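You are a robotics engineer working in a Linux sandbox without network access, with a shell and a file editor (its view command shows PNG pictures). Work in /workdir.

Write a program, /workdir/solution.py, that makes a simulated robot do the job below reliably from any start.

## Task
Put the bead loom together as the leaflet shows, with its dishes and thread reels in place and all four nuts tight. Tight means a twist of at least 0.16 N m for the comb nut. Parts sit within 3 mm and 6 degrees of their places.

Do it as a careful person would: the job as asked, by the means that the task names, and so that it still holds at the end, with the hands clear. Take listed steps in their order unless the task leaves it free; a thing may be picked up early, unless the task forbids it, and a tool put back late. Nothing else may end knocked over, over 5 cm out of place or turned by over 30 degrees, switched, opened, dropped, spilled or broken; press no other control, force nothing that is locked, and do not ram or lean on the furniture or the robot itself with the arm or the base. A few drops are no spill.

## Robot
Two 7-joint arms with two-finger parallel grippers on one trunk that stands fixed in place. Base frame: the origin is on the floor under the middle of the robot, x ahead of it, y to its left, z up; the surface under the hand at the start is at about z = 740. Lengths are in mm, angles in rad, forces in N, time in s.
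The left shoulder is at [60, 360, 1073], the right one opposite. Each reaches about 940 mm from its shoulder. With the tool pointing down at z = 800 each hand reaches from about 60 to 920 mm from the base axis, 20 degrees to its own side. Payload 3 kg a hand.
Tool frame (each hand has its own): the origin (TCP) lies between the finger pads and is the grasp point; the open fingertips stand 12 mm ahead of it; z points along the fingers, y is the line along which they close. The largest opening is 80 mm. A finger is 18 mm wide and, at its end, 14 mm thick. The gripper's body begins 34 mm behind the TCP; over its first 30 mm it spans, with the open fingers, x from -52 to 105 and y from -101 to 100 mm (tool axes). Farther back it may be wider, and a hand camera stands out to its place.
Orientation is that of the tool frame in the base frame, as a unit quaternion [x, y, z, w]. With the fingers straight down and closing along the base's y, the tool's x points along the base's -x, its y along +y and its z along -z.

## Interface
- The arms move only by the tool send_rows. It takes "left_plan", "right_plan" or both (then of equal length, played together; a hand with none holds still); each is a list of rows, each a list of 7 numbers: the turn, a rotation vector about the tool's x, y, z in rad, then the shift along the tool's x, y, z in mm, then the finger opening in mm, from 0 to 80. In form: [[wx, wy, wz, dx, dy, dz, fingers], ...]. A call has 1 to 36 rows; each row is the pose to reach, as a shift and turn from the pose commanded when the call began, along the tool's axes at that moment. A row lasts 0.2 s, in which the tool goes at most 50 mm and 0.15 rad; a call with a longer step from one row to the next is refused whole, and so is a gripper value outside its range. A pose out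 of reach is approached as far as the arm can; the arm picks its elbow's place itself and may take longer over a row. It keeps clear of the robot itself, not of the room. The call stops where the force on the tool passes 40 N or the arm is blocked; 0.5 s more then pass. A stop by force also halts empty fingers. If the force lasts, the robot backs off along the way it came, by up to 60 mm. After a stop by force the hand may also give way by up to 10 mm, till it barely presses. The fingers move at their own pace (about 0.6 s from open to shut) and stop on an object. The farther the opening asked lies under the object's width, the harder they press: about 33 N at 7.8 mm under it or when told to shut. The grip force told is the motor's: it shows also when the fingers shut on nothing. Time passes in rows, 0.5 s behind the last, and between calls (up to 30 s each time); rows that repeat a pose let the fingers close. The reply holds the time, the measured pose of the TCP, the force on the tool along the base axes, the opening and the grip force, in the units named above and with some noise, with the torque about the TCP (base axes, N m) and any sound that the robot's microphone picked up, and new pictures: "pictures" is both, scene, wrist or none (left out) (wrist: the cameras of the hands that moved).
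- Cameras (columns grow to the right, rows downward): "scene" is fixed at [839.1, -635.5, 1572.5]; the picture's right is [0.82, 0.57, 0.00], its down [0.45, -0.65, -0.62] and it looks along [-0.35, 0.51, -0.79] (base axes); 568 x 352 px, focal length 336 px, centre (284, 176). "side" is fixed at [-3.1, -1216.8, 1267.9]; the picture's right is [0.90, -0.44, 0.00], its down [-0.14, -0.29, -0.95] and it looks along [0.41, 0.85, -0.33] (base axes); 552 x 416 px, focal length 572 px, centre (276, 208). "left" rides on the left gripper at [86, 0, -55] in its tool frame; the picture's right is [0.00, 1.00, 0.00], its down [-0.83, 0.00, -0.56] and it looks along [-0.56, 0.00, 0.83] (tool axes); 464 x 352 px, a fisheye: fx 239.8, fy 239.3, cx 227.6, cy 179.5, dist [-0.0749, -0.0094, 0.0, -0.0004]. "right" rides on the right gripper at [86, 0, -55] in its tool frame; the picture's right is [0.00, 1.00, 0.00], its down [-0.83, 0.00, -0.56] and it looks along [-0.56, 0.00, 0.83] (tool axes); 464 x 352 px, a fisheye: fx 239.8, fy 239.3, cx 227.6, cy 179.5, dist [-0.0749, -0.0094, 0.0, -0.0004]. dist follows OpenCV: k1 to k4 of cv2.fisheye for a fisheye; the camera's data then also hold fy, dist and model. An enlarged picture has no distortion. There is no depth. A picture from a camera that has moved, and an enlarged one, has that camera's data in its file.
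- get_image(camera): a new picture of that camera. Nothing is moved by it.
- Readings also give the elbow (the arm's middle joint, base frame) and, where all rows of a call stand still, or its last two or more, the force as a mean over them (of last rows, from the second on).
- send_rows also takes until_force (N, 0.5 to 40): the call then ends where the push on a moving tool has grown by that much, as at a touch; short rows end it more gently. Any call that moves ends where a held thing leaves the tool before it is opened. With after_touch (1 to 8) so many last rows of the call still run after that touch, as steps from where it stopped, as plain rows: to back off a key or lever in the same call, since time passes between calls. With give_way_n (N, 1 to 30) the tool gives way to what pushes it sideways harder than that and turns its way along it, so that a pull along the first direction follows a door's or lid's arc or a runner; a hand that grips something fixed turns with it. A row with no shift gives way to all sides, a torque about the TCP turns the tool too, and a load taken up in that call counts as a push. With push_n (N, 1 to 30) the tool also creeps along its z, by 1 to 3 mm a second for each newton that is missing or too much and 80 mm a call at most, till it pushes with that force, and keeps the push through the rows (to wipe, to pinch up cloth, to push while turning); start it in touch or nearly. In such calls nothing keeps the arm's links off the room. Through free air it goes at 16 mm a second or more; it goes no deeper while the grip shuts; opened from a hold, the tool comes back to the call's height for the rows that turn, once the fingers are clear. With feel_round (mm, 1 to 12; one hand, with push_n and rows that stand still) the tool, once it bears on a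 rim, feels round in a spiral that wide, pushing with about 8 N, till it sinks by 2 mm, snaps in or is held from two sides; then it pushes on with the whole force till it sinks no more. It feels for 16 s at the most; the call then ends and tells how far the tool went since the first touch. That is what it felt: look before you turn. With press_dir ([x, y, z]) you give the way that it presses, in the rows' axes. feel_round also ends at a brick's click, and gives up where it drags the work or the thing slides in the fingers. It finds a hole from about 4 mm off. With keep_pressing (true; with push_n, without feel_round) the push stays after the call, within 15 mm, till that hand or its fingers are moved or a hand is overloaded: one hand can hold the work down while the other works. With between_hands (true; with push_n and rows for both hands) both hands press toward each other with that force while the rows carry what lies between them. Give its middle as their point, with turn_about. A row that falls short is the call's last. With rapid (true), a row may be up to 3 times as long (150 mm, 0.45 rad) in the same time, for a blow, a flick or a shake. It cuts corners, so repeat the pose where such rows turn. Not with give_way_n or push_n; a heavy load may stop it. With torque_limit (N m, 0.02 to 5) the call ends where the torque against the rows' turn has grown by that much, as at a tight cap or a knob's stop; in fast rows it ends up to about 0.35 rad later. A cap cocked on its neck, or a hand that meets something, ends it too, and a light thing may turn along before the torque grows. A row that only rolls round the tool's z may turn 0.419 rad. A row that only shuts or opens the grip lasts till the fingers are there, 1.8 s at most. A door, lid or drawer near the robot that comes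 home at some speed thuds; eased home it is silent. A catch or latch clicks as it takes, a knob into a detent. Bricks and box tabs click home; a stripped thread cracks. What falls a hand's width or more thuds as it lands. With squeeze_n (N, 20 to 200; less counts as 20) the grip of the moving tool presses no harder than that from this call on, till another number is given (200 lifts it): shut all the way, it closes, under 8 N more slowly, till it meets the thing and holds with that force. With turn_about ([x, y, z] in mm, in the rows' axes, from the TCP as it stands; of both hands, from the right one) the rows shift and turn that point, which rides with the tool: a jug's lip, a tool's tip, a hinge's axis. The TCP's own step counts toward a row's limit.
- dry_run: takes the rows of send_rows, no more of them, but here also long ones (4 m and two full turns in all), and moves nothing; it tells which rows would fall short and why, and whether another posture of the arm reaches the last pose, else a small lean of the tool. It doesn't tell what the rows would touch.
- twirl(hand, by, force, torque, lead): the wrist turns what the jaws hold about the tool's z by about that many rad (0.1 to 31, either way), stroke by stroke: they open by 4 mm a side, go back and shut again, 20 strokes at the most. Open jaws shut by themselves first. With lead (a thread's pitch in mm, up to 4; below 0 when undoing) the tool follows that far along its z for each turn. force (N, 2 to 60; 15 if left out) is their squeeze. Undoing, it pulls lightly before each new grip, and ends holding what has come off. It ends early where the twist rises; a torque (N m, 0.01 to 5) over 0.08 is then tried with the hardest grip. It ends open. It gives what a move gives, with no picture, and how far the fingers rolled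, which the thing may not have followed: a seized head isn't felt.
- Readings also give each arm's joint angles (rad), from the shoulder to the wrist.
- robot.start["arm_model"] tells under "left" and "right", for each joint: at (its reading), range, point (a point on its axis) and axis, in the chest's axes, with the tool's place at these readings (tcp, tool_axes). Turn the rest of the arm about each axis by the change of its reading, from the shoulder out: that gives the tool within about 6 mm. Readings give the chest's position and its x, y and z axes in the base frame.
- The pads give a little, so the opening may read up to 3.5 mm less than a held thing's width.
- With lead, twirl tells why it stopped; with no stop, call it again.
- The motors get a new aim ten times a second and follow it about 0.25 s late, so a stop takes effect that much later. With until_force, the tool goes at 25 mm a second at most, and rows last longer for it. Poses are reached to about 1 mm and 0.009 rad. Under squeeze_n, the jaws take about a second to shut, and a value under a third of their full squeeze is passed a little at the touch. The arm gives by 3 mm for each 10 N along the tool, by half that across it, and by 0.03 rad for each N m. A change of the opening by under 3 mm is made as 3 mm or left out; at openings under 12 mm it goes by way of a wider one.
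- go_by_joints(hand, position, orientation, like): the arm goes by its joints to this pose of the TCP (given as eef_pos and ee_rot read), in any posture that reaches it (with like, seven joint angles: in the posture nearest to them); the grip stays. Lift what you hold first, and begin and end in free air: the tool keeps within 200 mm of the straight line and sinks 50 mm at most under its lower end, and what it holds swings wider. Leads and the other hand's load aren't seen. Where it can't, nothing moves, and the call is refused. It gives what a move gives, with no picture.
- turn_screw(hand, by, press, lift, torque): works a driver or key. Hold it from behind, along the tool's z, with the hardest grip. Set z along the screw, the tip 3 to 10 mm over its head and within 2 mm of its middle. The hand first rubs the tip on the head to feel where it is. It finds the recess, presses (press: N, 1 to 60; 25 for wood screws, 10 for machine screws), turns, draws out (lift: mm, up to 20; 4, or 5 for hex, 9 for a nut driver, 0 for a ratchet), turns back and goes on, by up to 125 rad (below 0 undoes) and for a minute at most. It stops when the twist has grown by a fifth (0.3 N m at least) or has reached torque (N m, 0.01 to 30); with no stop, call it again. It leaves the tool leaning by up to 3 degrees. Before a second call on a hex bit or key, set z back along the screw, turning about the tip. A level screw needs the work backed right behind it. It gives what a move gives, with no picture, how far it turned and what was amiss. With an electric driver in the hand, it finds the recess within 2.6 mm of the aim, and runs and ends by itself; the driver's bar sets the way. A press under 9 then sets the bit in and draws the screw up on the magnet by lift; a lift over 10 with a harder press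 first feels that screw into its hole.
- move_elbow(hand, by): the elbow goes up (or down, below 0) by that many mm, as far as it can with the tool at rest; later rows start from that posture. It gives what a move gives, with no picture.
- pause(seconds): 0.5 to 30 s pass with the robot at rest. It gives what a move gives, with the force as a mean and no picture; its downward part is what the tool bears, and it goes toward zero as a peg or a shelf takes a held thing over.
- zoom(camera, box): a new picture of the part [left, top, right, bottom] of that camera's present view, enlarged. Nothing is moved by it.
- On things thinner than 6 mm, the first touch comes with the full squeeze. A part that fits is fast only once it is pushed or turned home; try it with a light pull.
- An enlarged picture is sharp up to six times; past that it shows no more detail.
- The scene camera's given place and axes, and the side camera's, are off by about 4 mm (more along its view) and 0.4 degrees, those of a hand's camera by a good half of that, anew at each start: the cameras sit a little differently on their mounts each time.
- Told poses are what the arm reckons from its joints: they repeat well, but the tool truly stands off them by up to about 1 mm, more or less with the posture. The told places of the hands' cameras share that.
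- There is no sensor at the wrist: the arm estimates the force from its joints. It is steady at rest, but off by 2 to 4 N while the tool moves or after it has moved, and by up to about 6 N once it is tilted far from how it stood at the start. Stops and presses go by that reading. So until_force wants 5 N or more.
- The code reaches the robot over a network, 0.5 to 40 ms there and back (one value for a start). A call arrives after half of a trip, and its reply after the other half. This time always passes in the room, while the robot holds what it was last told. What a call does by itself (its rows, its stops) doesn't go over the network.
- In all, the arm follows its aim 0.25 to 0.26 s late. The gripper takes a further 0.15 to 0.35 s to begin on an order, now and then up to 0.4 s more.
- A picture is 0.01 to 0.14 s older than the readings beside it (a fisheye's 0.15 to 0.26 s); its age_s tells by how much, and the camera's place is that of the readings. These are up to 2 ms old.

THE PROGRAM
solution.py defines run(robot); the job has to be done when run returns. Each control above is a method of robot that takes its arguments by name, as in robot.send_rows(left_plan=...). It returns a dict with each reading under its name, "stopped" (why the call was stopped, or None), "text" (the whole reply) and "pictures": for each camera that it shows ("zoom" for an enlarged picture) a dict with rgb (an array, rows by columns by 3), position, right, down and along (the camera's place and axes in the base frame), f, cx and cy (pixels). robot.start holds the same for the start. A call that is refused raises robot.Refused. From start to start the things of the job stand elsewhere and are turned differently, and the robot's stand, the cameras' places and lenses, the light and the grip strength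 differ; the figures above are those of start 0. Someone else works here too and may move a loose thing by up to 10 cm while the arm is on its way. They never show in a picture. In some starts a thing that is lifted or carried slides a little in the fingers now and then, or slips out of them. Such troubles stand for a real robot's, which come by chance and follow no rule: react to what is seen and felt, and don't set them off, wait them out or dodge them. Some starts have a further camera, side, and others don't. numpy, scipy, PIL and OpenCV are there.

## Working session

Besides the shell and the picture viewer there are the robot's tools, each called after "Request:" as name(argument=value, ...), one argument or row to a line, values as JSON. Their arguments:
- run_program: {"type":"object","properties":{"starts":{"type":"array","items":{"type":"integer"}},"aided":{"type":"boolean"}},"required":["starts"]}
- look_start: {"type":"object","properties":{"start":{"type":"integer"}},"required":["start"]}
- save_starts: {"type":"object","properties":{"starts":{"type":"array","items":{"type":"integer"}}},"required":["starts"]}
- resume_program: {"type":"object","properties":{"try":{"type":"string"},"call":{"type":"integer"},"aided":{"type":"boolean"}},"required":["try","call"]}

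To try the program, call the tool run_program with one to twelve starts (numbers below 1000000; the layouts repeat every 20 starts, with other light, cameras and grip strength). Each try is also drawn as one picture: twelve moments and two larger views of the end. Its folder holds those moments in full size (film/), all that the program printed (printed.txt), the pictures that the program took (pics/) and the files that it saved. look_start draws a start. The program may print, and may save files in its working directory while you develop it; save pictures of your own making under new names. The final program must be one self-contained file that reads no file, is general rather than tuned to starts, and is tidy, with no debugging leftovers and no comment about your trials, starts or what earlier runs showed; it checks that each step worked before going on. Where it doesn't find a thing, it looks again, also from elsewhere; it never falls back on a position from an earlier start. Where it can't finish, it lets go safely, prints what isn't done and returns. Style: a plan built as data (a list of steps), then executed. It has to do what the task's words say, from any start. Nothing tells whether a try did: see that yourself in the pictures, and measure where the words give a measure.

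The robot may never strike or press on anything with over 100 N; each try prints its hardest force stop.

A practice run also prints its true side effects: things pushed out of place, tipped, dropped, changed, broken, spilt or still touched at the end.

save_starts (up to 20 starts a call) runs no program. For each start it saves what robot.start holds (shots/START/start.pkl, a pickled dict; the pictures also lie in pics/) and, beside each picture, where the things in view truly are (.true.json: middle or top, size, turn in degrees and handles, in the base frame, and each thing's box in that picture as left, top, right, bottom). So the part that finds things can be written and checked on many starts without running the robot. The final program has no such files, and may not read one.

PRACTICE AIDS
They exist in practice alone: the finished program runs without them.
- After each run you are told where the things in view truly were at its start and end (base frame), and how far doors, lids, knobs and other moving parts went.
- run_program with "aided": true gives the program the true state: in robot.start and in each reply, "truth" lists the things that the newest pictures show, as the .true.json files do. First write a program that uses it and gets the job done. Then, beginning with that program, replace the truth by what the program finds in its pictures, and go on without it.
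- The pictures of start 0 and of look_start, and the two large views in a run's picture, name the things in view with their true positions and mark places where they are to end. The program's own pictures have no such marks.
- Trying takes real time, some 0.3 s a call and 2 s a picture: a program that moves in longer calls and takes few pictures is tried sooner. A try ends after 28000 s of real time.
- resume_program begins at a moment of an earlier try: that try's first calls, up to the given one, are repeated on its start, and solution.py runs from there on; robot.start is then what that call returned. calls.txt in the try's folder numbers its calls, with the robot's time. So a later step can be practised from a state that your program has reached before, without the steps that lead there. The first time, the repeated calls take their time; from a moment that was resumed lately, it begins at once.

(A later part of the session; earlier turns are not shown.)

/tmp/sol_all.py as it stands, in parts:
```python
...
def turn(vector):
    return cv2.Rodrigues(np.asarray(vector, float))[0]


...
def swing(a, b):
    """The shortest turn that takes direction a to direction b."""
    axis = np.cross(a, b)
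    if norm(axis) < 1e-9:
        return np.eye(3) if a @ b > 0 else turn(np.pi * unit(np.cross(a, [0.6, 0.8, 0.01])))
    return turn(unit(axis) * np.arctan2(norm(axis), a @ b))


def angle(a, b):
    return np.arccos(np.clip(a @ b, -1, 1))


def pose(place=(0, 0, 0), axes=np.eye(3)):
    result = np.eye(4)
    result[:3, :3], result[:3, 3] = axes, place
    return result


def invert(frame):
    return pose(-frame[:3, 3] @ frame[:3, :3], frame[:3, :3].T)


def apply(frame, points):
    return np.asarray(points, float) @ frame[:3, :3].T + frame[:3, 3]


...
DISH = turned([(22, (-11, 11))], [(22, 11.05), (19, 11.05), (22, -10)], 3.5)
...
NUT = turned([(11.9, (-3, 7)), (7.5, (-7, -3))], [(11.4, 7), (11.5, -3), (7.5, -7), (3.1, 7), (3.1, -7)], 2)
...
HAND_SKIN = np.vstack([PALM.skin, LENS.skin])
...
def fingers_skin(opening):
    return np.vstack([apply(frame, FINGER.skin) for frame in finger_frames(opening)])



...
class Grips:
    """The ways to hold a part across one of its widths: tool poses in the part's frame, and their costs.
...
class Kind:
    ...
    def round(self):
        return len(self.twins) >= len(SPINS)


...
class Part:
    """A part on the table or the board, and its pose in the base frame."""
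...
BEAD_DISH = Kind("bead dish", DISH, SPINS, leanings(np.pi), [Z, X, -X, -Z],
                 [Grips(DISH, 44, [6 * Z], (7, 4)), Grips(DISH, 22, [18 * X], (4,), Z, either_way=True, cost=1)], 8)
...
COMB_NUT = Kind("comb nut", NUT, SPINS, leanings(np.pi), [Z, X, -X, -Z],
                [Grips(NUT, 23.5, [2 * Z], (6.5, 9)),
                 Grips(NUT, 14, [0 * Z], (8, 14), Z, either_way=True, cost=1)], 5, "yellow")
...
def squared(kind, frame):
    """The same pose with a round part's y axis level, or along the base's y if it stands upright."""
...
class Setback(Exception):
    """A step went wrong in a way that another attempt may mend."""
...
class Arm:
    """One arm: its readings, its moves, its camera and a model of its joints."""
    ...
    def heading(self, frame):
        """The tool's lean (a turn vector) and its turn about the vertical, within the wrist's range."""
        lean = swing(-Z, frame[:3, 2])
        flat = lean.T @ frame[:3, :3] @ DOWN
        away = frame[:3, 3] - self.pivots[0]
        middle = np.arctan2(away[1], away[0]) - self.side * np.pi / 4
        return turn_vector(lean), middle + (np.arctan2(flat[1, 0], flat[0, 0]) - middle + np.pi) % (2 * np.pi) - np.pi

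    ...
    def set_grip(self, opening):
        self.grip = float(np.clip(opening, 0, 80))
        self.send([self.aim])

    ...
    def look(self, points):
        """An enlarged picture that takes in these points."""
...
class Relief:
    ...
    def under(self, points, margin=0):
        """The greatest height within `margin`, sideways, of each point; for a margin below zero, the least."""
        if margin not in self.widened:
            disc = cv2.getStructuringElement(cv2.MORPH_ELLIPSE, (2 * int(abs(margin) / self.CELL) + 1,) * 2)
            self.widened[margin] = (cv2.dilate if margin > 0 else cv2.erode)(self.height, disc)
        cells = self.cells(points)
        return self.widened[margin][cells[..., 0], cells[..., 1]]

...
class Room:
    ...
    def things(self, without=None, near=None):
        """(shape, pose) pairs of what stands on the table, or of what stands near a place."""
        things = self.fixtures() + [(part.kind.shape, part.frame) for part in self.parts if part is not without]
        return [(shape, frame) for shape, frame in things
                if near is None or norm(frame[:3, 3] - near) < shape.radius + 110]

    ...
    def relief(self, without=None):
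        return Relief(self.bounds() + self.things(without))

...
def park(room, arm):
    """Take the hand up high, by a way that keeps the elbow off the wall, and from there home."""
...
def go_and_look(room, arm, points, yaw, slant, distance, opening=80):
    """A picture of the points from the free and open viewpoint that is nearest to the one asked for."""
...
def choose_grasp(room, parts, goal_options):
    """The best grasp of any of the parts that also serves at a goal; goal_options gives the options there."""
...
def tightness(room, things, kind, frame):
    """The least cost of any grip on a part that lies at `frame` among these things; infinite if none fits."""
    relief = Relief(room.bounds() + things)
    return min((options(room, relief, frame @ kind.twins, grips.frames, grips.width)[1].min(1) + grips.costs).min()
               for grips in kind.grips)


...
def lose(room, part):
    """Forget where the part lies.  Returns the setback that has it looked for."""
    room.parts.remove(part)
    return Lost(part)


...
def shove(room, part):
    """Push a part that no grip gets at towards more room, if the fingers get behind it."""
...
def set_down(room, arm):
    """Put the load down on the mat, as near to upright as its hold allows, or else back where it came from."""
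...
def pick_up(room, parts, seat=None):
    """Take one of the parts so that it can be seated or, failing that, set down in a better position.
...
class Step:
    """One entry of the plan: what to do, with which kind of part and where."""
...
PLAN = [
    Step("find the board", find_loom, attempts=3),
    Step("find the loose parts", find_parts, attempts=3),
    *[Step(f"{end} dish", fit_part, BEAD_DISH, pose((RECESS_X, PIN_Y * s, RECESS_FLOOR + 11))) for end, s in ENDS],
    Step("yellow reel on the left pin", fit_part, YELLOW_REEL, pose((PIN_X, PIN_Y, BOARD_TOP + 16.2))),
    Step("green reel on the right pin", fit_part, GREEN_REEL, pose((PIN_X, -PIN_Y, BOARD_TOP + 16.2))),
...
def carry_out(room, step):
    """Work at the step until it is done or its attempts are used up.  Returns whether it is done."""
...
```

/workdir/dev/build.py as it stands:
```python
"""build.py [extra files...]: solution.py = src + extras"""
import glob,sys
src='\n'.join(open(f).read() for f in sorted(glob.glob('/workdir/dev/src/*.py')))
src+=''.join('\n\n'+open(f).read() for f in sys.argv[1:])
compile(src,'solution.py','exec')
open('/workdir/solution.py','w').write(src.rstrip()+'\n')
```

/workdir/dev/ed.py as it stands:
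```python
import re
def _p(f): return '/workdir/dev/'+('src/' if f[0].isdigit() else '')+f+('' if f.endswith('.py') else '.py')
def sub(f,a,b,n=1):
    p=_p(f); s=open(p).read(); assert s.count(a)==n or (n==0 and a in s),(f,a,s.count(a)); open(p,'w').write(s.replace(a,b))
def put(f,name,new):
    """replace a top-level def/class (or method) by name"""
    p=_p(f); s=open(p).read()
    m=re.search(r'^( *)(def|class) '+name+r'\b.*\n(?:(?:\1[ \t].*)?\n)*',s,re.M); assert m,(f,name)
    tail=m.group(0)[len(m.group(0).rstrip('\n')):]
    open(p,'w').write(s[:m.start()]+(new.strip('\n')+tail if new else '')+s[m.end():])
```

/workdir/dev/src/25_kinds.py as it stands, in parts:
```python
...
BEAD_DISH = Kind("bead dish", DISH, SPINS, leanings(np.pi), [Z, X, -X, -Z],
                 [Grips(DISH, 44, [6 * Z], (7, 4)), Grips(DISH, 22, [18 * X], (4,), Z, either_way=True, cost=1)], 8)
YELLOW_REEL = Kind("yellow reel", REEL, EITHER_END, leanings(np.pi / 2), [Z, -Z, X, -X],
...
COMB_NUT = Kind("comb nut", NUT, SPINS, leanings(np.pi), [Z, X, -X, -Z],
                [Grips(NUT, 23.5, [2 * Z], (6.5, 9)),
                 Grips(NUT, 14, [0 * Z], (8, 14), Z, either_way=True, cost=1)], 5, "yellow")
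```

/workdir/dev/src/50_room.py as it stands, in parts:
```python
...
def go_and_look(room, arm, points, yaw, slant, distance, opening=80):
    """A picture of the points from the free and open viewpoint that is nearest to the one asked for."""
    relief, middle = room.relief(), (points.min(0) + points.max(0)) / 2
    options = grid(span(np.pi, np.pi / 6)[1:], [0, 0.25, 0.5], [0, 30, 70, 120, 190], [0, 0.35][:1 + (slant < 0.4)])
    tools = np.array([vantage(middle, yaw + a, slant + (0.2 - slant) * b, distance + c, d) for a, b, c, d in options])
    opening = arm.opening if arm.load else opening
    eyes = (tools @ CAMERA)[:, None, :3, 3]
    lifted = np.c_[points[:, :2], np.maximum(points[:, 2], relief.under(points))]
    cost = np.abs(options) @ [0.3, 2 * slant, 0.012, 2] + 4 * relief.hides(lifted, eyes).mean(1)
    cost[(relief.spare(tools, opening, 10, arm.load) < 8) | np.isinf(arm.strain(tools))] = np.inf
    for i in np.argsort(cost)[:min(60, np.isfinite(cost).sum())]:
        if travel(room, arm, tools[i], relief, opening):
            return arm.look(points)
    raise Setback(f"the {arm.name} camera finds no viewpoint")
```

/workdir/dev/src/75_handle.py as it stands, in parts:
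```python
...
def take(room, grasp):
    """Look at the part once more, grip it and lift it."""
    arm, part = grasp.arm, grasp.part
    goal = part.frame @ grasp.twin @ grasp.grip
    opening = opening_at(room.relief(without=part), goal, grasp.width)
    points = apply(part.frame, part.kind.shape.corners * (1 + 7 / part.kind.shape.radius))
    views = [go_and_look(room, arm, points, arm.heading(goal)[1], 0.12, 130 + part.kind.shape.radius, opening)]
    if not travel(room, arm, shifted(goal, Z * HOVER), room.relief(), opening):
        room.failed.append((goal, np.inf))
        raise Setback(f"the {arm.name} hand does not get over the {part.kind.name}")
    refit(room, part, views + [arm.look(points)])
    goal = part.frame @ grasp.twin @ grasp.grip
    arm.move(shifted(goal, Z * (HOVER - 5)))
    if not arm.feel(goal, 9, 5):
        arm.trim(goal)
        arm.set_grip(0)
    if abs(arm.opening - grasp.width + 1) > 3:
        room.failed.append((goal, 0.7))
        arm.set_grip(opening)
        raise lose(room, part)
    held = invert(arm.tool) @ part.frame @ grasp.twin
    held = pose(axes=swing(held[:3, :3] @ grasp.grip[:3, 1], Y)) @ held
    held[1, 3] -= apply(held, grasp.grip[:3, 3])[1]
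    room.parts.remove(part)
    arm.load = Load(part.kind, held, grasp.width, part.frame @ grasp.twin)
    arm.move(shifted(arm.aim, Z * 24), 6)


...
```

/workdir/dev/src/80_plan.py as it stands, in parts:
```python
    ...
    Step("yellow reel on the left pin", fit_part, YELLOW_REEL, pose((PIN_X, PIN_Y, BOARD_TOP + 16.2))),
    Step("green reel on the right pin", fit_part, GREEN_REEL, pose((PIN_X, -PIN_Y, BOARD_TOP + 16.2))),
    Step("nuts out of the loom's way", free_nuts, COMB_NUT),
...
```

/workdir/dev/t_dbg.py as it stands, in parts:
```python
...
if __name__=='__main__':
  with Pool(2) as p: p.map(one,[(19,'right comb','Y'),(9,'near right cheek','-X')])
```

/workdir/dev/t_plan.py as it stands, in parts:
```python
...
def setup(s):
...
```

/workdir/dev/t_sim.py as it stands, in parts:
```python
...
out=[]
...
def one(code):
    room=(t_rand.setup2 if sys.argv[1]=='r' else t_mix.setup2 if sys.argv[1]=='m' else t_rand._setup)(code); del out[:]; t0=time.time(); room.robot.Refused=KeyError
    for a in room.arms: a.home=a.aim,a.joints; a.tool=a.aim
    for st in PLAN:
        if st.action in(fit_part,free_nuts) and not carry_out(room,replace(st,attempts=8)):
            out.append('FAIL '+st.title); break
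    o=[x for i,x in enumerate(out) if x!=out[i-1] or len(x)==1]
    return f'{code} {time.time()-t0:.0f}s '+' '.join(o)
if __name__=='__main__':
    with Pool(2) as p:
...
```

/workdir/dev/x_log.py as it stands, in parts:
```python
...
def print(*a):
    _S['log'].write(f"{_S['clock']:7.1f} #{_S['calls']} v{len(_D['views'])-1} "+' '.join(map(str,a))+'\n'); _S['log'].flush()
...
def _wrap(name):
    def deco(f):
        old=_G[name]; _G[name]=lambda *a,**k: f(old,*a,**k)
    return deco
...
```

```bash
cd /workdir; grep -A3 -m1 SHOVE runs/021_start11/log.txt | cut -c1-200; n=$(grep -m1 SHOVE runs/021_start11/log.txt | sed 's/.*#\([0-9]*\).*/\1/'); sed -n "$((n-3)),$((n+8))p" runs/021_start11/calls.txt | cut -c1-200; echo; grep -h -A8 'take comb nut.*cost -' runs/021_start{3,11,15}/log.txt | sed 's/^ *[0-9.]* #[0-9]* //' | cut -c1-150 | head -30
```

```text
  218.4 #167 v34   SHOVE bead dish [682.65 193.3  759.16] tilt 31 ('left', array([  0., -20.,   0.]), 'lean 0 z 762')
  228.0 #170 v34 left dish: the bead dish has to be looked for
  237.5 #178 v36   identify [682.65 193.3  752.  ] bead dish 0.80 [682.73 193.42 759.3 ] tilt 31 TRUE-err [-0.27  0.42 -0.7 ] tilt 32
  237.5 #178 v36   take bead dish right cost 0.50 lean 0 yaw 180 [369.32  -1.47 751.22]
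164 213.2 s dry_run
165 217.4 s send_rows
166 218.4 s pause
167 218.4 s zoom
168 221.4 s dry_run
169 225.1 s send_rows
170 228.0 s send_rows
171 228.2 s dry_run
172 231.5 s send_rows
173 232.6 s pause
174 232.6 s zoom
175 232.7 s dry_run
```

```bash
cd /workdir/dev; cat > _e.py <<'E'
from ed import *
sub('25_kinds','Grips(NUT, 23.5, [2 * Z], (6.5, 9))','Grips(NUT, 23.5, [2 * Z, -1 * Z], (6.5, 9))')
E
python _e.py; cat > t_rest2.py <<'E'
"""offline: every kind in every attitude, with the real step logic"""
import t_sim; from t_sim import *
AX={'X':X,'-X':-X,'Y':Y,'-Y':-Y,'Z':Z,'-Z':-Z}
def job(a):
    s,title,up=a; rng=np.random.default_rng(s*7+len(title)+len(up)); room=t_rand._setup(s); t0=time.time(); del out[:]; room.robot.Refused=KeyError
    for a in room.arms: a.home=a.aim,a.joints; a.tool=a.aim
    for st in PLAN:
        if st.action is fit_part:
            part=next(p for p in room.parts if p.kind is st.kind and not p.seated)
            if st.title==title: break
            part.frame,part.seated=room.tray@st.seat,True
    rel=room.relief(part); ax=turn(Z*rng.uniform(0,7))@swing(AX[up],Z)
    for _ in range(999):
        p=apply(room.tray,(rng.uniform(-190,0),rng.uniform(-340,340),12)); f=pose(p-Z*(st.kind.shape.corners@ax[2]).min(),ax)
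        if rel.under(apply(f,st.kind.shape.skin),2).max()<753: break
    part.frame=squared(st.kind,f); ok=carry_out(room,replace(st,attempts=7))
    return f"{s} {title[:16]} {up} {apply(invert(room.tray),p)[:2].round()} "+' '.join(x for x in out if x[0]!='!')+(' ok' if ok else ' FAIL')+f' {time.time()-t0:.0f}s'
T={'n':('near right nut on its stud',['-Z','X']),'d':('right dish',['-Z','X']),'r':('green reel on the right pin',['X']),'o':('right roller',['X','Z']),
   'c':('right comb',['Y','-Y','-Z','X']),'k':('near right cheek',['X','-X','Y','-Y'])}
if __name__=='__main__':
    J=[(int(s),T[k][0],u) for k in sys.argv[1] for u in T[k][1] for s in sys.argv[2:]]
    with Pool(2) as p:
        for r in p.imap(job,J): print(r,flush=True)
E
OMP_NUM_THREADS=1 timeout 575 python t_rest2.py ndr 4 7 12 16 2>&1 | cut -c1-200
```

```text
4 near right nut o -Z [-187.  327.] nu6.2(30) nu3.9(8) n ok 11s
7 near right nut o -Z [ -85. -174.] nu6.8(22) nu4.1(8) n ok 10s
12 near right nut o -Z [-30. 203.] nu4.6(45) nu5.5(30) nu4.1(8) n ok 20s
16 near right nut o -Z [-148.   72.] nu5.6(30) nu4.1(8) n ok 12s
4 near right nut o X [ -25. -192.] nu5.1(23) nu1.8(45) ok 13s
7 near right nut o X [ -53. -287.] nu2.7(30) ok 2s
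12 near right nut o X [-158.    4.] nu1.9(45) ok 2s
16 near right nut o X [ -80. -244.] nu5.3(23) nu2.4(30) ok 7s
4 right dish -Z [-58. 301.]  FAIL 30s
7 right dish -Z [ -10. -209.]  FAIL 11s
12 right dish -Z [-97.  22.]  FAIL 21s
16 right dish -Z [-41. 319.]  FAIL 26s
4 right dish X [-132.   54.] di2.2(15) d ok 4s
7 right dish X [-185. -303.] di2.9(52) ok 1s
12 right dish X [ -16. -186.] di2.3(8) di1.9(52) ok 9s
16 right dish X [-36. 288.] di2.7(8) di2.0(52) ok 10s
4 green reel on th X [-187.  327.] re2.8(15) r ok 10s
7 green reel on th X [-126. -123.] re3.1(45) ok 1s
12 green reel on th X [-30. 203.] re2.6(23) r ok 8s
16 green reel on th X [-148.   72.] re2.0(45) r ok 10s
```

```bash
cd /workdir/dev; cat > _e.py <<'E'
from ed import *
sub('25_kinds','''                 [Grips(DISH, 44, [6 * Z], (7, 4)), Grips(DISH, 22, [18 * X], (4,), Z, either_way=True, cost=1)], 8)''',
'''                 [Grips(DISH, 44, [6 * Z, -4 * Z], (7, 4)),
                  Grips(DISH, 22, [18 * X], (4,), Z, either_way=True, cost=1)], 8)''')
E
python _e.py; OMP_NUM_THREADS=1 timeout 575 python t_rest2.py dock 4 12 16 2>&1 | cut -c1-200
```

```text
4 right dish -Z [-58. 301.] di5.1(30) di2.2(60) ok 7s
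12 right dish -Z [-97.  22.] di4.0(30) di1.9(53) ok 8s
16 right dish -Z [-41. 319.] di3.1(30) di1.9(53) ok 7s
4 right dish X [-132.   54.] di2.2(15) d ok 6s
12 right dish X [ -16. -186.] di2.3(8) di1.9(52) ok 9s
16 right dish X [-36. 288.] di2.7(8) di2.0(52) ok 10s
4 right roller X [-124.    8.] r ok 1s
12 right roller X [-108.   13.] r ok 1s
16 right roller X [-167.   75.] r ok 1s
4 right roller Z [ -44. -254.] ro4.4(60) ok 2s
12 right roller Z [-108.   13.] ro3.2(60) ok 1s
16 right roller Z [-96. -75.] ro3.0(60) ok 1s
4 right comb Y [-132.   54.] co2.7(45) FAIL 10s
12 right comb Y [-118.  -61.] co3.2(38) co1.7(52) ok 5s
16 right comb Y [-180. -190.] co3.0(45) c ok 5s
4 right comb -Y [-58. 301.] co3.2(45) co1.9(37) ok 5s
12 right comb -Y [-97.  22.] c co2.7(45) co2.2(37) ok 13s
16 right comb -Y [-41. 319.] co3.2(30) co2.8(30) ok 4s
4 right comb -Z [-179.  130.] co3.3(45) co1.7(52) ok 9s
12 right comb -Z [ -60. -277.] co3.4(30) co2.0(45) ok 6s
16 right comb -Z [-41. 319.] co2.7(30) co2.2(37) ok 7s
4 right comb X [-132.   54.] co2.3(15) c ok 4s
12 right comb X [ -16. -186.] co3.8(37) c ok 3s
16 right comb X [-180. -190.] co1.7(52) ok 1s
4 near right cheek X [-89. 316.] ch3.4(45) c ok 11s
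12 near right cheek X [-121.  322.] ch2.4(8) ch2.5(30) c ok 26s
16 near right cheek X [-70. 296.] ch2.4(0) ch2.7(45) c ok 26s
4 near right cheek -X [-174.   88.] c ch3.6(45) FAIL 41s
12 near right cheek -X [-83. 335.] ch3.1(30) c ok 12s
16 near right cheek -X [-175. -132.] ch2.4(45) c ok 14s
4 near right cheek Y [-89. 316.] ch2.5(45) c ok 11s
12 near right cheek Y [-15. 251.] ch3.9(38) ch3.7(37) c ok 19s
16 near right cheek Y [-39. 279.] ch2.1(45) c ok 12s
4 near right cheek -Y [-175. -155.] ch1.8(45) ok 0s
12 near right cheek -Y [-134.  126.] ch2.1(45) ok 1s
16 near right cheek -Y [-103. -334.] ch2.8(37) ok 1s
```

```bash
cd /workdir/dev; cat > t_x.py <<'E'
from t_rest2 import *
def pr(*a): out.append('<'+str(a[0]).split(':')[1][:40]+'>')
sol.print=pr
_p=sol.pick_up
def pick(room,parts,seat=None):
    p=parts[0]; out.append(f"\n  up={p.frame[2,:3].round(2)} yaw={np.degrees(np.arctan2(p.frame[1,0],p.frame[0,0])):.0f} t={tightness(room,room.things(without=p),p.kind,p.frame):.1f} at={p.frame[:3,3].round()}"); return _p(room,parts,seat)
sol.pick_up=pick
for j in [(4,'right comb','Y'),(4,'near right cheek','-X')]: print(job(j)[:900])
E
OMP_NUM_THREADS=1 timeout 575 python t_x.py 2>&1 | cut -c1-200
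```

```text
4 right comb Y [-132.   54.] 
  up=[0. 1. 0.] yaw=-159 t=0.3 at=[363. -11. 760.] co2.7(45) < the warp comb has to be looked for> 
  up=[ 1. -0.  0.] yaw=-0 t=0.1 at=[ 358. -125.  806.] < the left camera finds no viewpoint> 
  up=[ 1. -0.  0.] yaw=-0 t=0.1 at=[ 358. -125.  806.] < the left camera finds no viewpoint> 
  up=[ 1. -0.  0.] yaw=-0 t=0.1 at=[ 358. -125.  806.] < the left camera finds no viewpoint> 
  up=[ 1. -0.  0.] yaw=-0 t=0.1 at=[ 358. -125.  806.] < the left camera finds no viewpoint> 
  up=[ 1. -0.  0.] yaw=-0 t=0.1 at=[ 358. -125.  806.] < the left camera finds no viewpoint> 
  up=[ 1. -0.  0.] yaw=-0 t=0.1 at=[ 358. -125.  806.] < the left camera finds no viewpoint> FAIL 12s
4 near right cheek -X [-174.   88.] 
  up=[-1.  0.  0.] yaw=3 t=0.6 at=[321.  23. 758.] c < the loom cheek has to be looked for> 
  up=[-1.  0.  0.] yaw=-120 t=0.6 at=[375. -35. 758.] ch3.6(45) < the loom cheek has to be looked for> 
  up=[0. 0. 1.] yaw=-120 t=0.0 at=[ 357. -126.  768.] < the left camera finds no viewpoint> 
  up=[0. 0. 1.] yaw=-120 t=0.0 at=[ 357. -126.  768.] < the left camera finds no viewpoint> 
  up=[0. 0. 1.] yaw=-120 t=0.0 at=[ 357. -126.  768.] < the left camera finds no viewpoint> 
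  up=[0. 0. 1.] yaw=-120 t=0.0 at=[ 357. -126.  768.] < the left camera finds no viewpoint> 
  up=[0. 0. 1.] yaw=-120 t=0.0 at=[ 357. -126.  768.] < the left camera finds no viewpoint> FAIL 40s
```

```bash
cd /workdir/dev; cat > _e.py <<'E'
from ed import *
sub('50_room','''            return arm.look(points)
    raise Setback(f"the {arm.name} camera finds no viewpoint")
''','''            return arm.look(points)
    if arm.parked:
        raise Setback(f"the {arm.name} camera finds no viewpoint")
    park(room, arm)
    return go_and_look(room, arm, points, yaw, slant, distance, opening)
''')
sub('75_handle','''    views = [go_and_look(room, arm, points, arm.heading(goal)[1], 0.12, 130 + part.kind.shape.radius, opening)]
''','''    room.failed.append((goal, 0.7))  # stands until the grip has worked
    views = [go_and_look(room, arm, points, arm.heading(goal)[1], 0.12, 130 + part.kind.shape.radius, opening)]
''')
sub('75_handle','''        room.failed.append((goal, 0.7))
        arm.set_grip(opening)
        raise lose(room, part)
''','''        arm.set_grip(opening)
        raise lose(room, part)
    room.failed.pop()
''')
E
python _e.py; cat > x_flip.py <<'E'
# development only: turn a dish and a nut upside down before their steps; log the shove of a leaning dish
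def _flip(room,step):
    k=step.kind; keep=k.rests; k.rests=keep[::-1]
    try:
        arm=next((a for a in room.arms if a.load),None)
        if arm: raise lose(room,set_down(room,arm))
        parts=[p for p in room.parts if p.kind is k and not p.seated]; part=min(parts,key=lambda p:p.frame[2,2])
        print('  FLIP',k.name,f'tilt {np.degrees(angle(part.frame[:3,2],Z)):.0f}')
        if part.frame[2,2]<-0.9: return True
        raise lose(room,set_down(room,pick_up(room,[part])))
    finally: k.rests=keep
def _push(room,step):
    if _S.get('pushed'): return True
    _S['pushed']=1; part=min((p for p in room.parts if p.kind is BEAD_DISH),key=lambda p:p.frame[2,2]); shove(room,part); raise lose(room,part)
@_wrap('choose_shove')
def _(old,room,part):
    c=old(room,part); print('  SHOVE',part.kind.name,part.frame.round(3).tolist(),c and (c[0].name,c[1].round(3).tolist(),c[2])); _S['sh']=3; return c
_feel=Arm.feel
def _feel2(self,goal,*a):
    r=_feel(self,goal,*a)
    if _S.get('sh',0)>0: _S['sh']-=1; print('  FEEL',r,self.tool[:3,3]-goal[:3,3],self.force,self.opening,_S['last']['text'][:200].replace('\n',' '))
    return r
Arm.feel=_feel2
_old_run2=run
def run(robot):
    P=[s for s in PLAN if s.action is not tighten]; new=[]
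    for s in P:
        if s.title=='left dish': new.append(Step('push',_push))
        if s.title in('right dish','near right nut on its stud'): new.append(Step('flip',_flip,s.kind,attempts=6))
        new.append(s)
    PLAN[:]=new
    _old_run2(robot)
E
cd ..; python dev/build.py dev/x_log.py dev/x_flip.py
```

```text
(no output)
```

Request:
run_program(
  starts=[11,15,6,17],
  aided=true,
)

```text
start 11: the program ran to its end; ended at 1361 s after 1010 calls; force stops 0; side effects: none; picture: runs/022_start11/film.png
truly, at the start (base frame, mm): loom cheek middle [630.0, 153.0, 808.0], turned -90.0 degrees; loom cheek middle [630.0, 253.0, 808.0], turned -90.0 degrees; loom cheek middle [630.0, -282.0, 808.0], turned 90.0 degrees; loom cheek middle [630.0, -382.0, 808.0], turned 90.0 degrees; warp roller middle [475.0, 190.0, 772.0], turned 90.0 degrees; warp comb middle [475.0, 130.0, 768.0], turned -90.0 degrees; bead dish middle [683.0, 193.0, 760.0], turned -15.0 degrees; thread reel middle [372.0, -132.0, 753.0], turned 94.0 degrees; warp roller middle [475.0, -320.0, 772.0], turned 90.0 degrees; warp comb middle [475.0, -260.0, 768.0], turned -90.0 degrees; bead dish middle [369.0, -2.0, 751.0], turned 88.0 degrees; thread reel middle [389.0, 342.0, 756.0], turned -166.0 degrees; comb nut middle [645.0, 330.0, 747.0], turned -144.0 degrees; comb nut middle [579.0, 220.0, 759.0], turned 112.0 degrees; comb nut middle [579.0, -268.0, 759.0], turned 52.0 degrees; comb nut middle [381.0, -177.0, 751.0], turned 85.0 degrees
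truly, at the end (base frame, mm): loom cheek middle [637.0, 62.0, 812.0], turned -90.0 degrees; loom cheek middle [553.0, 63.0, 812.0], turned -90.0 degrees; loom cheek middle [637.0, -193.0, 812.0], turned 90.0 degrees; loom cheek middle [553.0, -192.0, 812.0], turned 90.0 degrees; warp roller middle [596.0, 77.0, 812.0], turned -90.0 degrees; warp comb middle [595.0, 47.0, 851.0], turned -90.0 degrees; bead dish middle [573.0, -99.0, 780.0], turned -49.0 degrees; thread reel middle [634.0, -31.0, 792.0], turned -68.0 degrees; warp roller middle [594.0, -207.0, 812.0], turned 90.0 degrees; warp comb middle [595.0, -177.0, 851.0], turned -90.0 degrees; bead dish middle [574.0, -31.0, 780.0], turned -31.0 degrees; thread reel middle [633.0, -99.0, 792.0], turned 151.0 degrees; comb nut middle [553.0, 47.0, 866.0], turned -99.0 degrees; comb nut middle [637.0, 47.0, 866.0], turned 111.0 degrees; comb nut middle [637.0, -177.0, 866.0], turned 6.0 degrees; comb nut middle [553.0, -177.0, 866.0], turned 117.0 degrees
9 setbacks;  1360.9 #1010 v163 The loom is put together.

start 15: the program ran to its end; ended at 1384 s after 1061 calls; force stops 0; side effects: none; picture: runs/022_start15/film.png
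truly, at the start (base frame, mm): loom cheek middle [580.0, 203.0, 808.0], turned -90.0 degrees; loom cheek middle [580.0, 303.0, 808.0], turned -90.0 degrees; loom cheek middle [580.0, -232.0, 808.0], turned 90.0 degrees; loom cheek middle [580.0, -332.0, 808.0], turned 90.0 degrees; warp roller middle [425.0, 240.0, 772.0], turned 90.0 degrees; warp comb middle [425.0, 180.0, 768.0], turned -90.0 degrees; bead dish middle [349.0, 122.0, 763.0], turned -74.0 degrees; thread reel middle [419.0, -404.0, 756.0], turned 77.0 degrees; warp roller middle [425.0, -270.0, 772.0], turned 90.0 degrees; warp comb middle [425.0, -210.0, 768.0], turned -90.0 degrees; bead dish middle [635.0, -260.0, 759.0], turned 86.0 degrees; thread reel middle [327.0, -68.0, 756.0], turned 10.0 degrees; comb nut middle [542.0, 295.0, 759.0], turned 59.0 degrees; comb nut middle [546.0, 224.0, 759.0], turned -152.0 degrees; comb nut middle [575.0, -431.0, 747.0], turned 69.0 degrees; comb nut middle [334.0, -374.0, 751.0], turned -89.0 degrees
truly, at the end (base frame, mm): loom cheek middle [587.0, 113.0, 812.0], turned -90.0 degrees; loom cheek middle [503.0, 113.0, 812.0], turned -90.0 degrees; loom cheek middle [587.0, -142.0, 812.0], turned 90.0 degrees; loom cheek middle [503.0, -142.0, 812.0], turned 90.0 degrees; warp roller middle [545.0, 127.0, 812.0], turned 90.0 degrees; warp comb middle [545.0, 97.0, 851.0], turned -89.0 degrees; bead dish middle [523.0, 20.0, 780.0], turned -119.0 degrees; thread reel middle [583.0, 19.0, 792.0], turned 104.0 degrees; warp roller middle [546.0, -156.0, 812.0], turned 90.0 degrees; warp comb middle [545.0, -127.0, 851.0], turned -91.0 degrees; bead dish middle [523.0, -49.0, 780.0], turned 126.0 degrees; thread reel middle [582.0, -48.0, 792.0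], turned 77.0 degrees; comb nut middle [503.0, 97.0, 866.0], turned -16.0 degrees; comb nut middle [587.0, 97.0, 866.0], turned -39.0 degrees; comb nut middle [587.0, -127.0, 866.0], turned 99.0 degrees; comb nut middle [503.0, -126.0, 866.0], turned 81.0 degrees
9 setbacks;  1384.4 #1061 v155 The loom is put together.

start 6: the program ran to its end; ended at 1237 s after 919 calls; force stops 0; side effects: none; picture: runs/022_start6/film.png
truly, at the start (base frame, mm): loom cheek middle [530.0, 253.0, 808.0], turned -90.0 degrees; loom cheek middle [530.0, 353.0, 808.0], turned -90.0 degrees; loom cheek middle [530.0, -182.0, 808.0], turned 90.0 degrees; loom cheek middle [530.0, -282.0, 808.0], turned 90.0 degrees; warp roller middle [375.0, 290.0, 772.0], turned 90.0 degrees; warp comb middle [375.0, 230.0, 768.0], turned -90.0 degrees; bead dish middle [273.0, 7.0, 757.0], turned -71.0 degrees; thread reel middle [275.0, -254.0, 756.0], turned 103.0 degrees; warp roller middle [375.0, -220.0, 772.0], turned 90.0 degrees; warp comb middle [375.0, -160.0, 768.0], turned -90.0 degrees; bead dish middle [284.0, -105.0, 759.0], turned -173.0 degrees; thread reel middle [297.0, 174.0, 768.0], turned 10.0 degrees; comb nut middle [304.0, 119.0, 759.0], turned -156.0 degrees; comb nut middle [354.0, 69.0, 759.0], turned 111.0 degrees; comb nut middle [467.0, -275.0, 759.0], turned 59.0 degrees; comb nut middle [614.0, -284.0, 747.0], turned 6.0 degrees
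truly, at the end (base frame, mm): loom cheek middle [537.0, 163.0, 812.0], turned -90.0 degrees; loom cheek middle [453.0, 163.0, 812.0], turned -90.0 degrees; loom cheek middle [537.0, -92.0, 812.0], turned 90.0 degrees; loom cheek middle [453.0, -92.0, 812.0], turned 90.0 degrees; warp roller middle [496.0, 178.0, 812.0], turned 90.0 degrees; warp comb middle [495.0, 148.0, 851.0], turned -90.0 degrees; bead dish middle [473.0, 70.0, 780.0], turned 170.0 degrees; thread reel middle [534.0, 69.0, 792.0], turned -167.0 degrees; warp roller middle [495.0, -106.0, 812.0], turned -90.0 degrees; warp comb middle [495.0, -76.0, 851.0], turned -90.0 degrees; bead dish middle [473.0, 2.0, 780.0], turned -117.0 degrees; thread reel middle [534.0, 2.0, 792.0], turned -66.0 degrees; comb nut middle [453.0, 148.0, 866.0], turned -148.0 degrees; comb nut middle [537.0, 148.0, 866.0], turned 172.0 degrees; comb nut middle [537.0, -76.0, 866.0], turned 100.0 degrees; comb nut middle [453.0, -76.0, 866.0], turned -58.0 degrees
11 setbacks;  1237.1 #919 v153 The loom is put together.

start 17: the program did not end by itself; ended at 1115 s after 890 calls; force stops 0; side effects: none; picture: runs/022_start17/film.png
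truly, at the start (base frame, mm): loom cheek middle [630.0, 303.0, 808.0], turned -90.0 degrees; loom cheek middle [630.0, 403.0, 808.0], turned -90.0 degrees; loom cheek middle [630.0, -132.0, 808.0], turned 90.0 degrees; loom cheek middle [630.0, -232.0, 808.0], turned 90.0 degrees; warp roller middle [475.0, 340.0, 772.0], turned 90.0 degrees; warp comb middle [475.0, 280.0, 768.0], turned -90.0 degrees; bead dish middle [369.0, -177.0, 751.0], turned -155.0 degrees; thread reel middle [690.0, 182.0, 756.0], turned -97.0 degrees; warp roller middle [475.0, -170.0, 772.0], turned 90.0 degrees; warp comb middle [475.0, -110.0, 768.0], turned -90.0 degrees; bead dish middle [373.0, -47.0, 757.0], turned -6.0 degrees; thread reel middle [429.0, 485.0, 756.0], turned 44.0 degrees; comb nut middle [564.0, 299.0, 759.0], turned 13.0 degrees; comb nut middle [382.0, 480.0, 747.0], turned -106.0 degrees; comb nut middle [475.0, -300.0, 747.0], turned -36.0 degrees; comb nut middle [689.0, -224.0, 747.0], turned -17.0 degrees
truly, at the end (base frame, mm): loom cheek middle [637.0, 212.0, 812.0], turned -90.0 degrees; loom cheek middle [553.0, 212.0, 812.0], turned -90.0 degrees; loom cheek middle [637.0, -42.0, 812.0], turned 90.0 degrees; loom cheek middle [553.0, -42.0, 812.0], turned 90.0 degrees; warp roller middle [595.0, 227.0, 812.0], turned -90.0 degrees; warp comb middle [595.0, 196.0, 851.0], turned -90.0 degrees; bead dish middle [573.0, 51.0, 780.0], turned -87.0 degrees; thread reel middle [633.0, 119.0, 792.0], turned -129.0 degrees; warp roller middle [595.0, -56.0, 812.0], turned 90.0 degrees; warp comb middle [596.0, -27.0, 851.0], turned -90.0 degrees; bead dish middle [573.0, 119.0, 780.0], turned 115.0 degrees; thread reel middle [633.0, 51.0, 792.0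], turned 36.0 degrees; comb nut middle [637.0, 197.0, 866.0], turned -2.0 degrees; comb nut middle [553.0, 197.0, 866.0], turned -75.0 degrees; comb nut middle [455.0, 146.0, 763.0], turned 90.0 degrees; comb nut middle [637.0, -27.0, 866.0], turned 58.0 degrees
```

```bash
cd /workdir; ls -la runs/022_start17 | head -20; cat runs/022_start17/printed.txt | tail -5; tail -22 runs/022_start17/log.txt | cut -c1-170; tail -4 runs/022_start17/calls.txt; free -m; du -sh runs; df -h /workdir | tail -1
```

```text
total 1780
drwxr-xr-x  4 agent agent    4096 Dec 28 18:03 .
drwxr-xr-x 84 agent agent    4096 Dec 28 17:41 ..
-rw-r--r--  1 agent agent   17807 Jan  1  1970 calls.txt
drwxr-xr-x  2 agent agent    4096 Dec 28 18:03 film
-rw-r--r--  1 agent agent 1643710 Jan  1  1970 film.png
-rw-r--r--  1 agent agent   17310 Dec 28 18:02 log.txt
drwxr-xr-x  2 agent agent   12288 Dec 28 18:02 pics
-rw-r--r--  1 agent agent       0 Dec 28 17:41 printed.txt
-rw-r--r--  1 agent agent  103850 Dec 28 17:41 solution.py
  992.0 #812 v145   inhand [-0.07 -0.02 -0.08] [-0.    0.06  0.  ] 0.79 TRUE-err [-0.06  0.74 -0.74] tilt 0
  993.5 #814 v146   tray [ 0.77  1.08 -0.35] [-0.03 -0.03  0.09] z 739.4 share 0.72
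 1001.9 #820 v146   slide True [ 0.11 -0.03 -0.  ] F [ 0.1 -0.4  1.9] calls 6
 1005.7 #824 v147   confirm [-0.08 -0.43  0.67] [-0.19  0.41 -0.02] 0.77 TRUE-err [-0.56  0.6  -0.55] tilt 0
 1005.7 #824 v147 == flip real 1137 cpu 144
 1005.7 #824 v147   FLIP comb nut tilt 0
 1005.7 #824 v147   take comb nut right cost 1.69 lean 0 yaw 90 [ 475.23 -299.86  746.55]
 1018.4 #832 v149   refit [-0.11  0.21  0.54] [-0.  0. -0.] 0.78 0.75 TRUE-err [0.12 0.34 0.08] tilt 0
 1025.4 #837 v149   held 23.4 [-3.94 -0.    8.12]
 1039.3 #842 v149   set down [465.2   85.05 759.17] tilt 0
 1039.3 #842 v149 flip: the comb nut has to be looked for
 1040.9 #843 v149     elbow right [220.8, -188.8, 1299.7]
 1054.6 #854 v151   identify [465.2   85.05 764.  ] comb nut 0.81 [464.89  85.31 758.99] tilt 0 TRUE-err [-0.11  0.31 -0.01] tilt 0
 1054.6 #854 v151   FLIP comb nut tilt 0
 1054.6 #854 v151   take comb nut right cost 5.81 lean 30 yaw 45 [464.89  85.31 758.99]
 1072.8 #865 v153   refit [ 0.19 -0.09 -0.17] [-0.01  0.01 -0.  ] 0.79 0.79 TRUE-err [ 0.08  0.22 -0.18] tilt 0
 1082.3 #873 v153   held 23.0 [ 1.39 -0.   10.7 ]
 1096.4 #878 v153   set down [455.74 145.16 763.36] tilt 86
 1096.4 #878 v153 flip: the comb nut has to be looked for
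 1098.0 #879 v153     elbow right [138.9, -115.9, 1276.0]
 1115.4 #890 v155   identify [455.74 145.16 764.  ] comb nut 0.82 [454.62 146.13 763.37] tilt 90 TRUE-err [-0.38  0.13  0.37] tilt 90
 1115.4 #890 v155   FLIP comb nut tilt 90
887 1111.5 s dry_run
888 1114.4 s send_rows
889 1115.4 s pause
890 1115.4 s zoom
               total        used        free      shared  buff/cache   available
Mem:            3984         586        3337          13         293        3398
Swap:              0           0           0
3.6G	runs
/dev/vda        252G  5.1G   77G   7% /
```

```bash
cd /workdir; for s in 11 15 6 17; do echo "## $s"; grep -E 'FLIP|FEEL|identify.*(dish|nut).*tilt (9.|1..) ' runs/022_start$s/log.txt | sed 's/^ *[0-9.]* #[0-9]* //; s/identify \[[^]]*\]/ ->/' | grep -v FLIP | cut -c1-210; done | awk '!/->/ || (n++%1==0)' | head -50
```

```text
## 11
v28    -> comb nut 0.80 [ 381.36 -176.25  751.44] tilt 90 TRUE-err [0.36 0.75 0.44] tilt 90
v34   FEEL False [-1.21 -0.35  0.31] [-2.1 -0.8  4.6] 4.2 clock: 226.5 left_eef_pos: [681.3, 236.2, 779.8] left_ee_rot: [0.0, 1.0, 0.001, -0.003] left_force: [-2.1, -0.8, 4.6] left_torque: [0.14, -0.04, 0.04] l
v34   FEEL False [-1.41  0.15 -0.59] [-1.6 -1.4  1.2] 4.2 clock: 228.8 left_eef_pos: [681.1, 212.7, 778.9] left_ee_rot: [0.0, 1.0, 0.001, -0.002] left_force: [-1.6, -1.4, 1.2] left_torque: [0.05, -0.17, -0.07] 
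v38   FEEL False [-0.42 -0.11  0.06] [-1.  -1.   1.1] 56.1 clock: 268.5 left_eef_pos: [497.1, 316.0, 1281.6] left_ee_rot: [-0.003, 1.0, -0.001, -0.002] left_force: [-1.2, -1.0, 2.2] left_torque: [0.03, -0.02, 0
v58    -> bead dish 0.86 [456.24 -66.79 763.46] tilt 179 TRUE-err [0.24 0.21 0.46] tilt 180
v62    -> bead dish 0.00 [423.06 -59.81 761.6 ] tilt 180 TRUE-err [ 3.06  0.19 -1.4 ] tilt 0
v149    -> comb nut 0.65 [454.5  -65.19 759.26] tilt 180 TRUE-err [-0.5   0.81  0.26] tilt 180
v150    -> comb nut 0.67 [454.38 -65.32 759.33] tilt 180 TRUE-err [-0.62  0.68  0.33] tilt 180
v154    -> comb nut 0.78 [454.14  -2.52 763.7 ] tilt 90 TRUE-err [0.14 0.48 0.7 ] tilt 90
## 15
v35    -> comb nut 0.83 [ 333.99 -373.53  751.38] tilt 90 TRUE-err [-0.01  0.47  0.38] tilt 90
v35   FEEL False [ 0.09 -0.11 -0.2 ] [-1.  -1.5  4. ] 5.5 clock: 227.7 left_eef_pos: [497.0, 316.3, 1281.5] left_ee_rot: [-0.002, 1.0, -0.002, -0.001] left_force: [-1.9, 2.0, -1.6] left_torque: [-0.19, -0.21, 0
v35   FEEL False [-0.01  0.29 -0.1 ] [-0.2 -2.9  1.7] 5.5 clock: 230.0 left_eef_pos: [497.0, 316.4, 1281.5] left_ee_rot: [-0.002, 1.0, -0.002, -0.001] left_force: [-1.9, 2.1, -1.6] left_torque: [-0.19, -0.19, 0
v39   FEEL False [-1.29 -0.65 -0.02] [-1.5 -1.4  3.7] 56.0 clock: 252.5 left_eef_pos: [497.0, 316.3, 1281.5] left_ee_rot: [-0.002, 1.0, -0.002, -0.001] left_force: [0.7, 1.0, -3.0] left_torque: [-0.1, 0.0, 0.06
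v46    -> bead dish 0.71 [405.09 -12.58 774.11] tilt 90 TRUE-err [0.09 0.42 0.11] tilt 90
v47    -> bead dish 0.72 [405.1  -12.61 774.02] tilt 90 TRUE-err [0.1  0.39 0.02] tilt 90
v51    -> bead dish 0.84 [403.83 -14.47 763.8 ] tilt 179 TRUE-err [-1.17 -0.47  0.8 ] tilt 180
v55    -> bead dish 0.61 [404.27 -14.73 775.08] tilt 92 TRUE-err [ 0.27 -0.73  1.08] tilt 90
v56    -> bead dish 0.59 [404.87 -14.82 774.02] tilt 90 TRUE-err [ 0.87 -0.82  0.02] tilt 90
v141    -> comb nut 0.82 [404.32 -15.02 763.45] tilt 90 TRUE-err [-0.68 -0.02  0.45] tilt 90
v145    -> comb nut 0.64 [402.95 -16.19 760.24] tilt 180 TRUE-err [-1.05 -0.19  1.24] tilt 180
v146    -> comb nut 0.66 [403.9  -16.29 759.04] tilt 180 TRUE-err [-0.1  -0.29  0.04] tilt 180
## 6
v40   FEEL False [ 0.58 -0.27  0.29] [-2.   0.2  0.9] 55.7 clock: 249.1 left_eef_pos: [497.2, 316.2, 1281.3] left_ee_rot: [0.001, 1.0, -0.002, -0.001] left_force: [-0.1, -0.4, 0.0] left_torque: [-0.01, -0.19, -
v42   FEEL False [ 1.03 -0.71 -0.63] [ 0.7 -1.2 -2.1] 42.2 clock: 262.1 left_eef_pos: [497.2, 316.2, 1281.3] left_ee_rot: [0.001, 1.0, -0.002, -0.001] left_force: [-0.1, 0.7, 0.1] left_torque: [-0.15, -0.18, 0.
v42   FEEL True [ 0.81 -0.05  3.17] [ 1.1 -0.6 -0.8] 42.2 clock: 267.6 left_eef_pos: [497.2, 316.2, 1281.3] left_ee_rot: [0.001, 1.0, -0.002, -0.001] left_force: [-0.1, 0.7, 0.1] left_torque: [-0.16, -0.17, -0.
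v51    -> bead dish 0.80 [354.42 -14.41 763.59] tilt 179 TRUE-err [-0.58  0.59  0.59] tilt 180
v138    -> comb nut 0.66 [ 611.17 -204.93  747.55] tilt 177 TRUE-err [-0.83  0.07  0.55] tilt 180
v139    -> comb nut 0.65 [ 611.36 -205.06  746.79] tilt 180 TRUE-err [-0.64 -0.06 -0.21] tilt 180
## 17
v38   FEEL False [-2.36 -1.42  1.09] [0.3 0.7 1.4] 55.8 clock: 228.2 left_eef_pos: [367.5, -47.8, 770.3] left_ee_rot: [0.997, -0.009, 0.079, -0.002] left_force: [0.3, 0.7, 1.4] left_torque: [-0.09, 0.11, 0.03] 
v40   FEEL False [-0.66  0.76  0.23] [-0.2  0.8  1.6] 43.3 clock: 243.8 left_eef_pos: [571.9, 121.0, 804.3] left_ee_rot: [0.499, 0.864, -0.034, 0.063] left_force: [-0.2, 0.8, 1.6] left_torque: [-0.1, 0.23, 0.24
v40   FEEL True [-0.24  0.09  3.23] [-0.4  0.8  2. ] 43.3 clock: 250.1 left_eef_pos: [572.2, 119.8, 792.3] left_ee_rot: [0.499, 0.864, -0.035, 0.059] left_force: [-0.4, 0.8, 2.0] left_torque: [-0.14, 0.09, 0.17
v45    -> bead dish 0.58 [461.2   83.71 774.06] tilt 90 TRUE-err [-0.8   0.71  0.06] tilt 90
v46    -> bead dish 0.58 [460.94  83.56 774.4 ] tilt 90 TRUE-err [-1.06  0.56  0.4 ] tilt 90
v49    -> bead dish 0.00 [459.34  83.22 778.14] tilt 90 TRUE-err [-2.66  0.22  4.14] tilt 90
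v51    -> bead dish 0.00 [460.49  83.36 778.42] tilt 90 TRUE-err [-1.51  0.36  4.42] tilt 90
v61    -> bead dish 0.00 [459.58  83.58 777.31] tilt 90 TRUE-err [-2.42  0.58  3.31] tilt 90
v63    -> bead dish 0.00 [460.49  83.43 779.6 ] tilt 90 TRUE-err [-1.51  0.43  5.6 ] tilt 90
v65    -> bead dish 0.69 [461.08  82.57 774.38] tilt 90 TRUE-err [-0.92 -0.43  0.38] tilt 90
v70    -> bead dish 0.86 [463.26  86.1  763.61] tilt 178 TRUE-err [-0.74  1.1   0.61] tilt 180
v74    -> bead dish 0.35 [488.02  72.94 771.23] tilt 158 TRUE-err [-19.98   1.94   8.23] tilt 0
v155    -> comb nut 0.82 [454.62 146.13 763.37] tilt 90 TRUE-err [-0.38  0.13  0.37] tilt 90
```

```bash
cd /workdir/dev; dmesg 2>/dev/null | tail -3; cat > t_x.py <<'E'
from t_plan import *
import resource
room=setup(17); k=COMB_NUT
room.parts=[Part(s.kind,room.board@s.seat,True) for s in PLAN if s.action is fit_part and s.kind is not k]
part=Part(k,squared(k,pose((454.6,146.1,763.4),turn(Y*np.pi/2)))); room.parts.append(part)
print(len(HAND_SKIN),len(fingers_skin(5)),[len(g.frames) for g in k.grips],'MB before',resource.getrusage(0).ru_maxrss//1024)
for r in k.rests[::-1]:
    t0=time.process_time(); G=choose_grasp(room,[part],partial(rest_options,room,k,r)); print(r,G and round(G.cost,2),f'{time.process_time()-t0:.1f}s peak MB',resource.getrusage(0).ru_maxrss//1024,flush=True)
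E
OMP_NUM_THREADS=1 python t_x.py
```

```text
1160 354 [576, 576] MB before 86
[-0. -0. -1.] 3.18 3.2s peak MB 983
[-1. -0. -0.] 0.65 15.4s peak MB 3392
[1. 0. 0.] 3.21 15.1s peak MB 3392
[0. 0. 1.] 3.97 2.4s peak MB 3392
```

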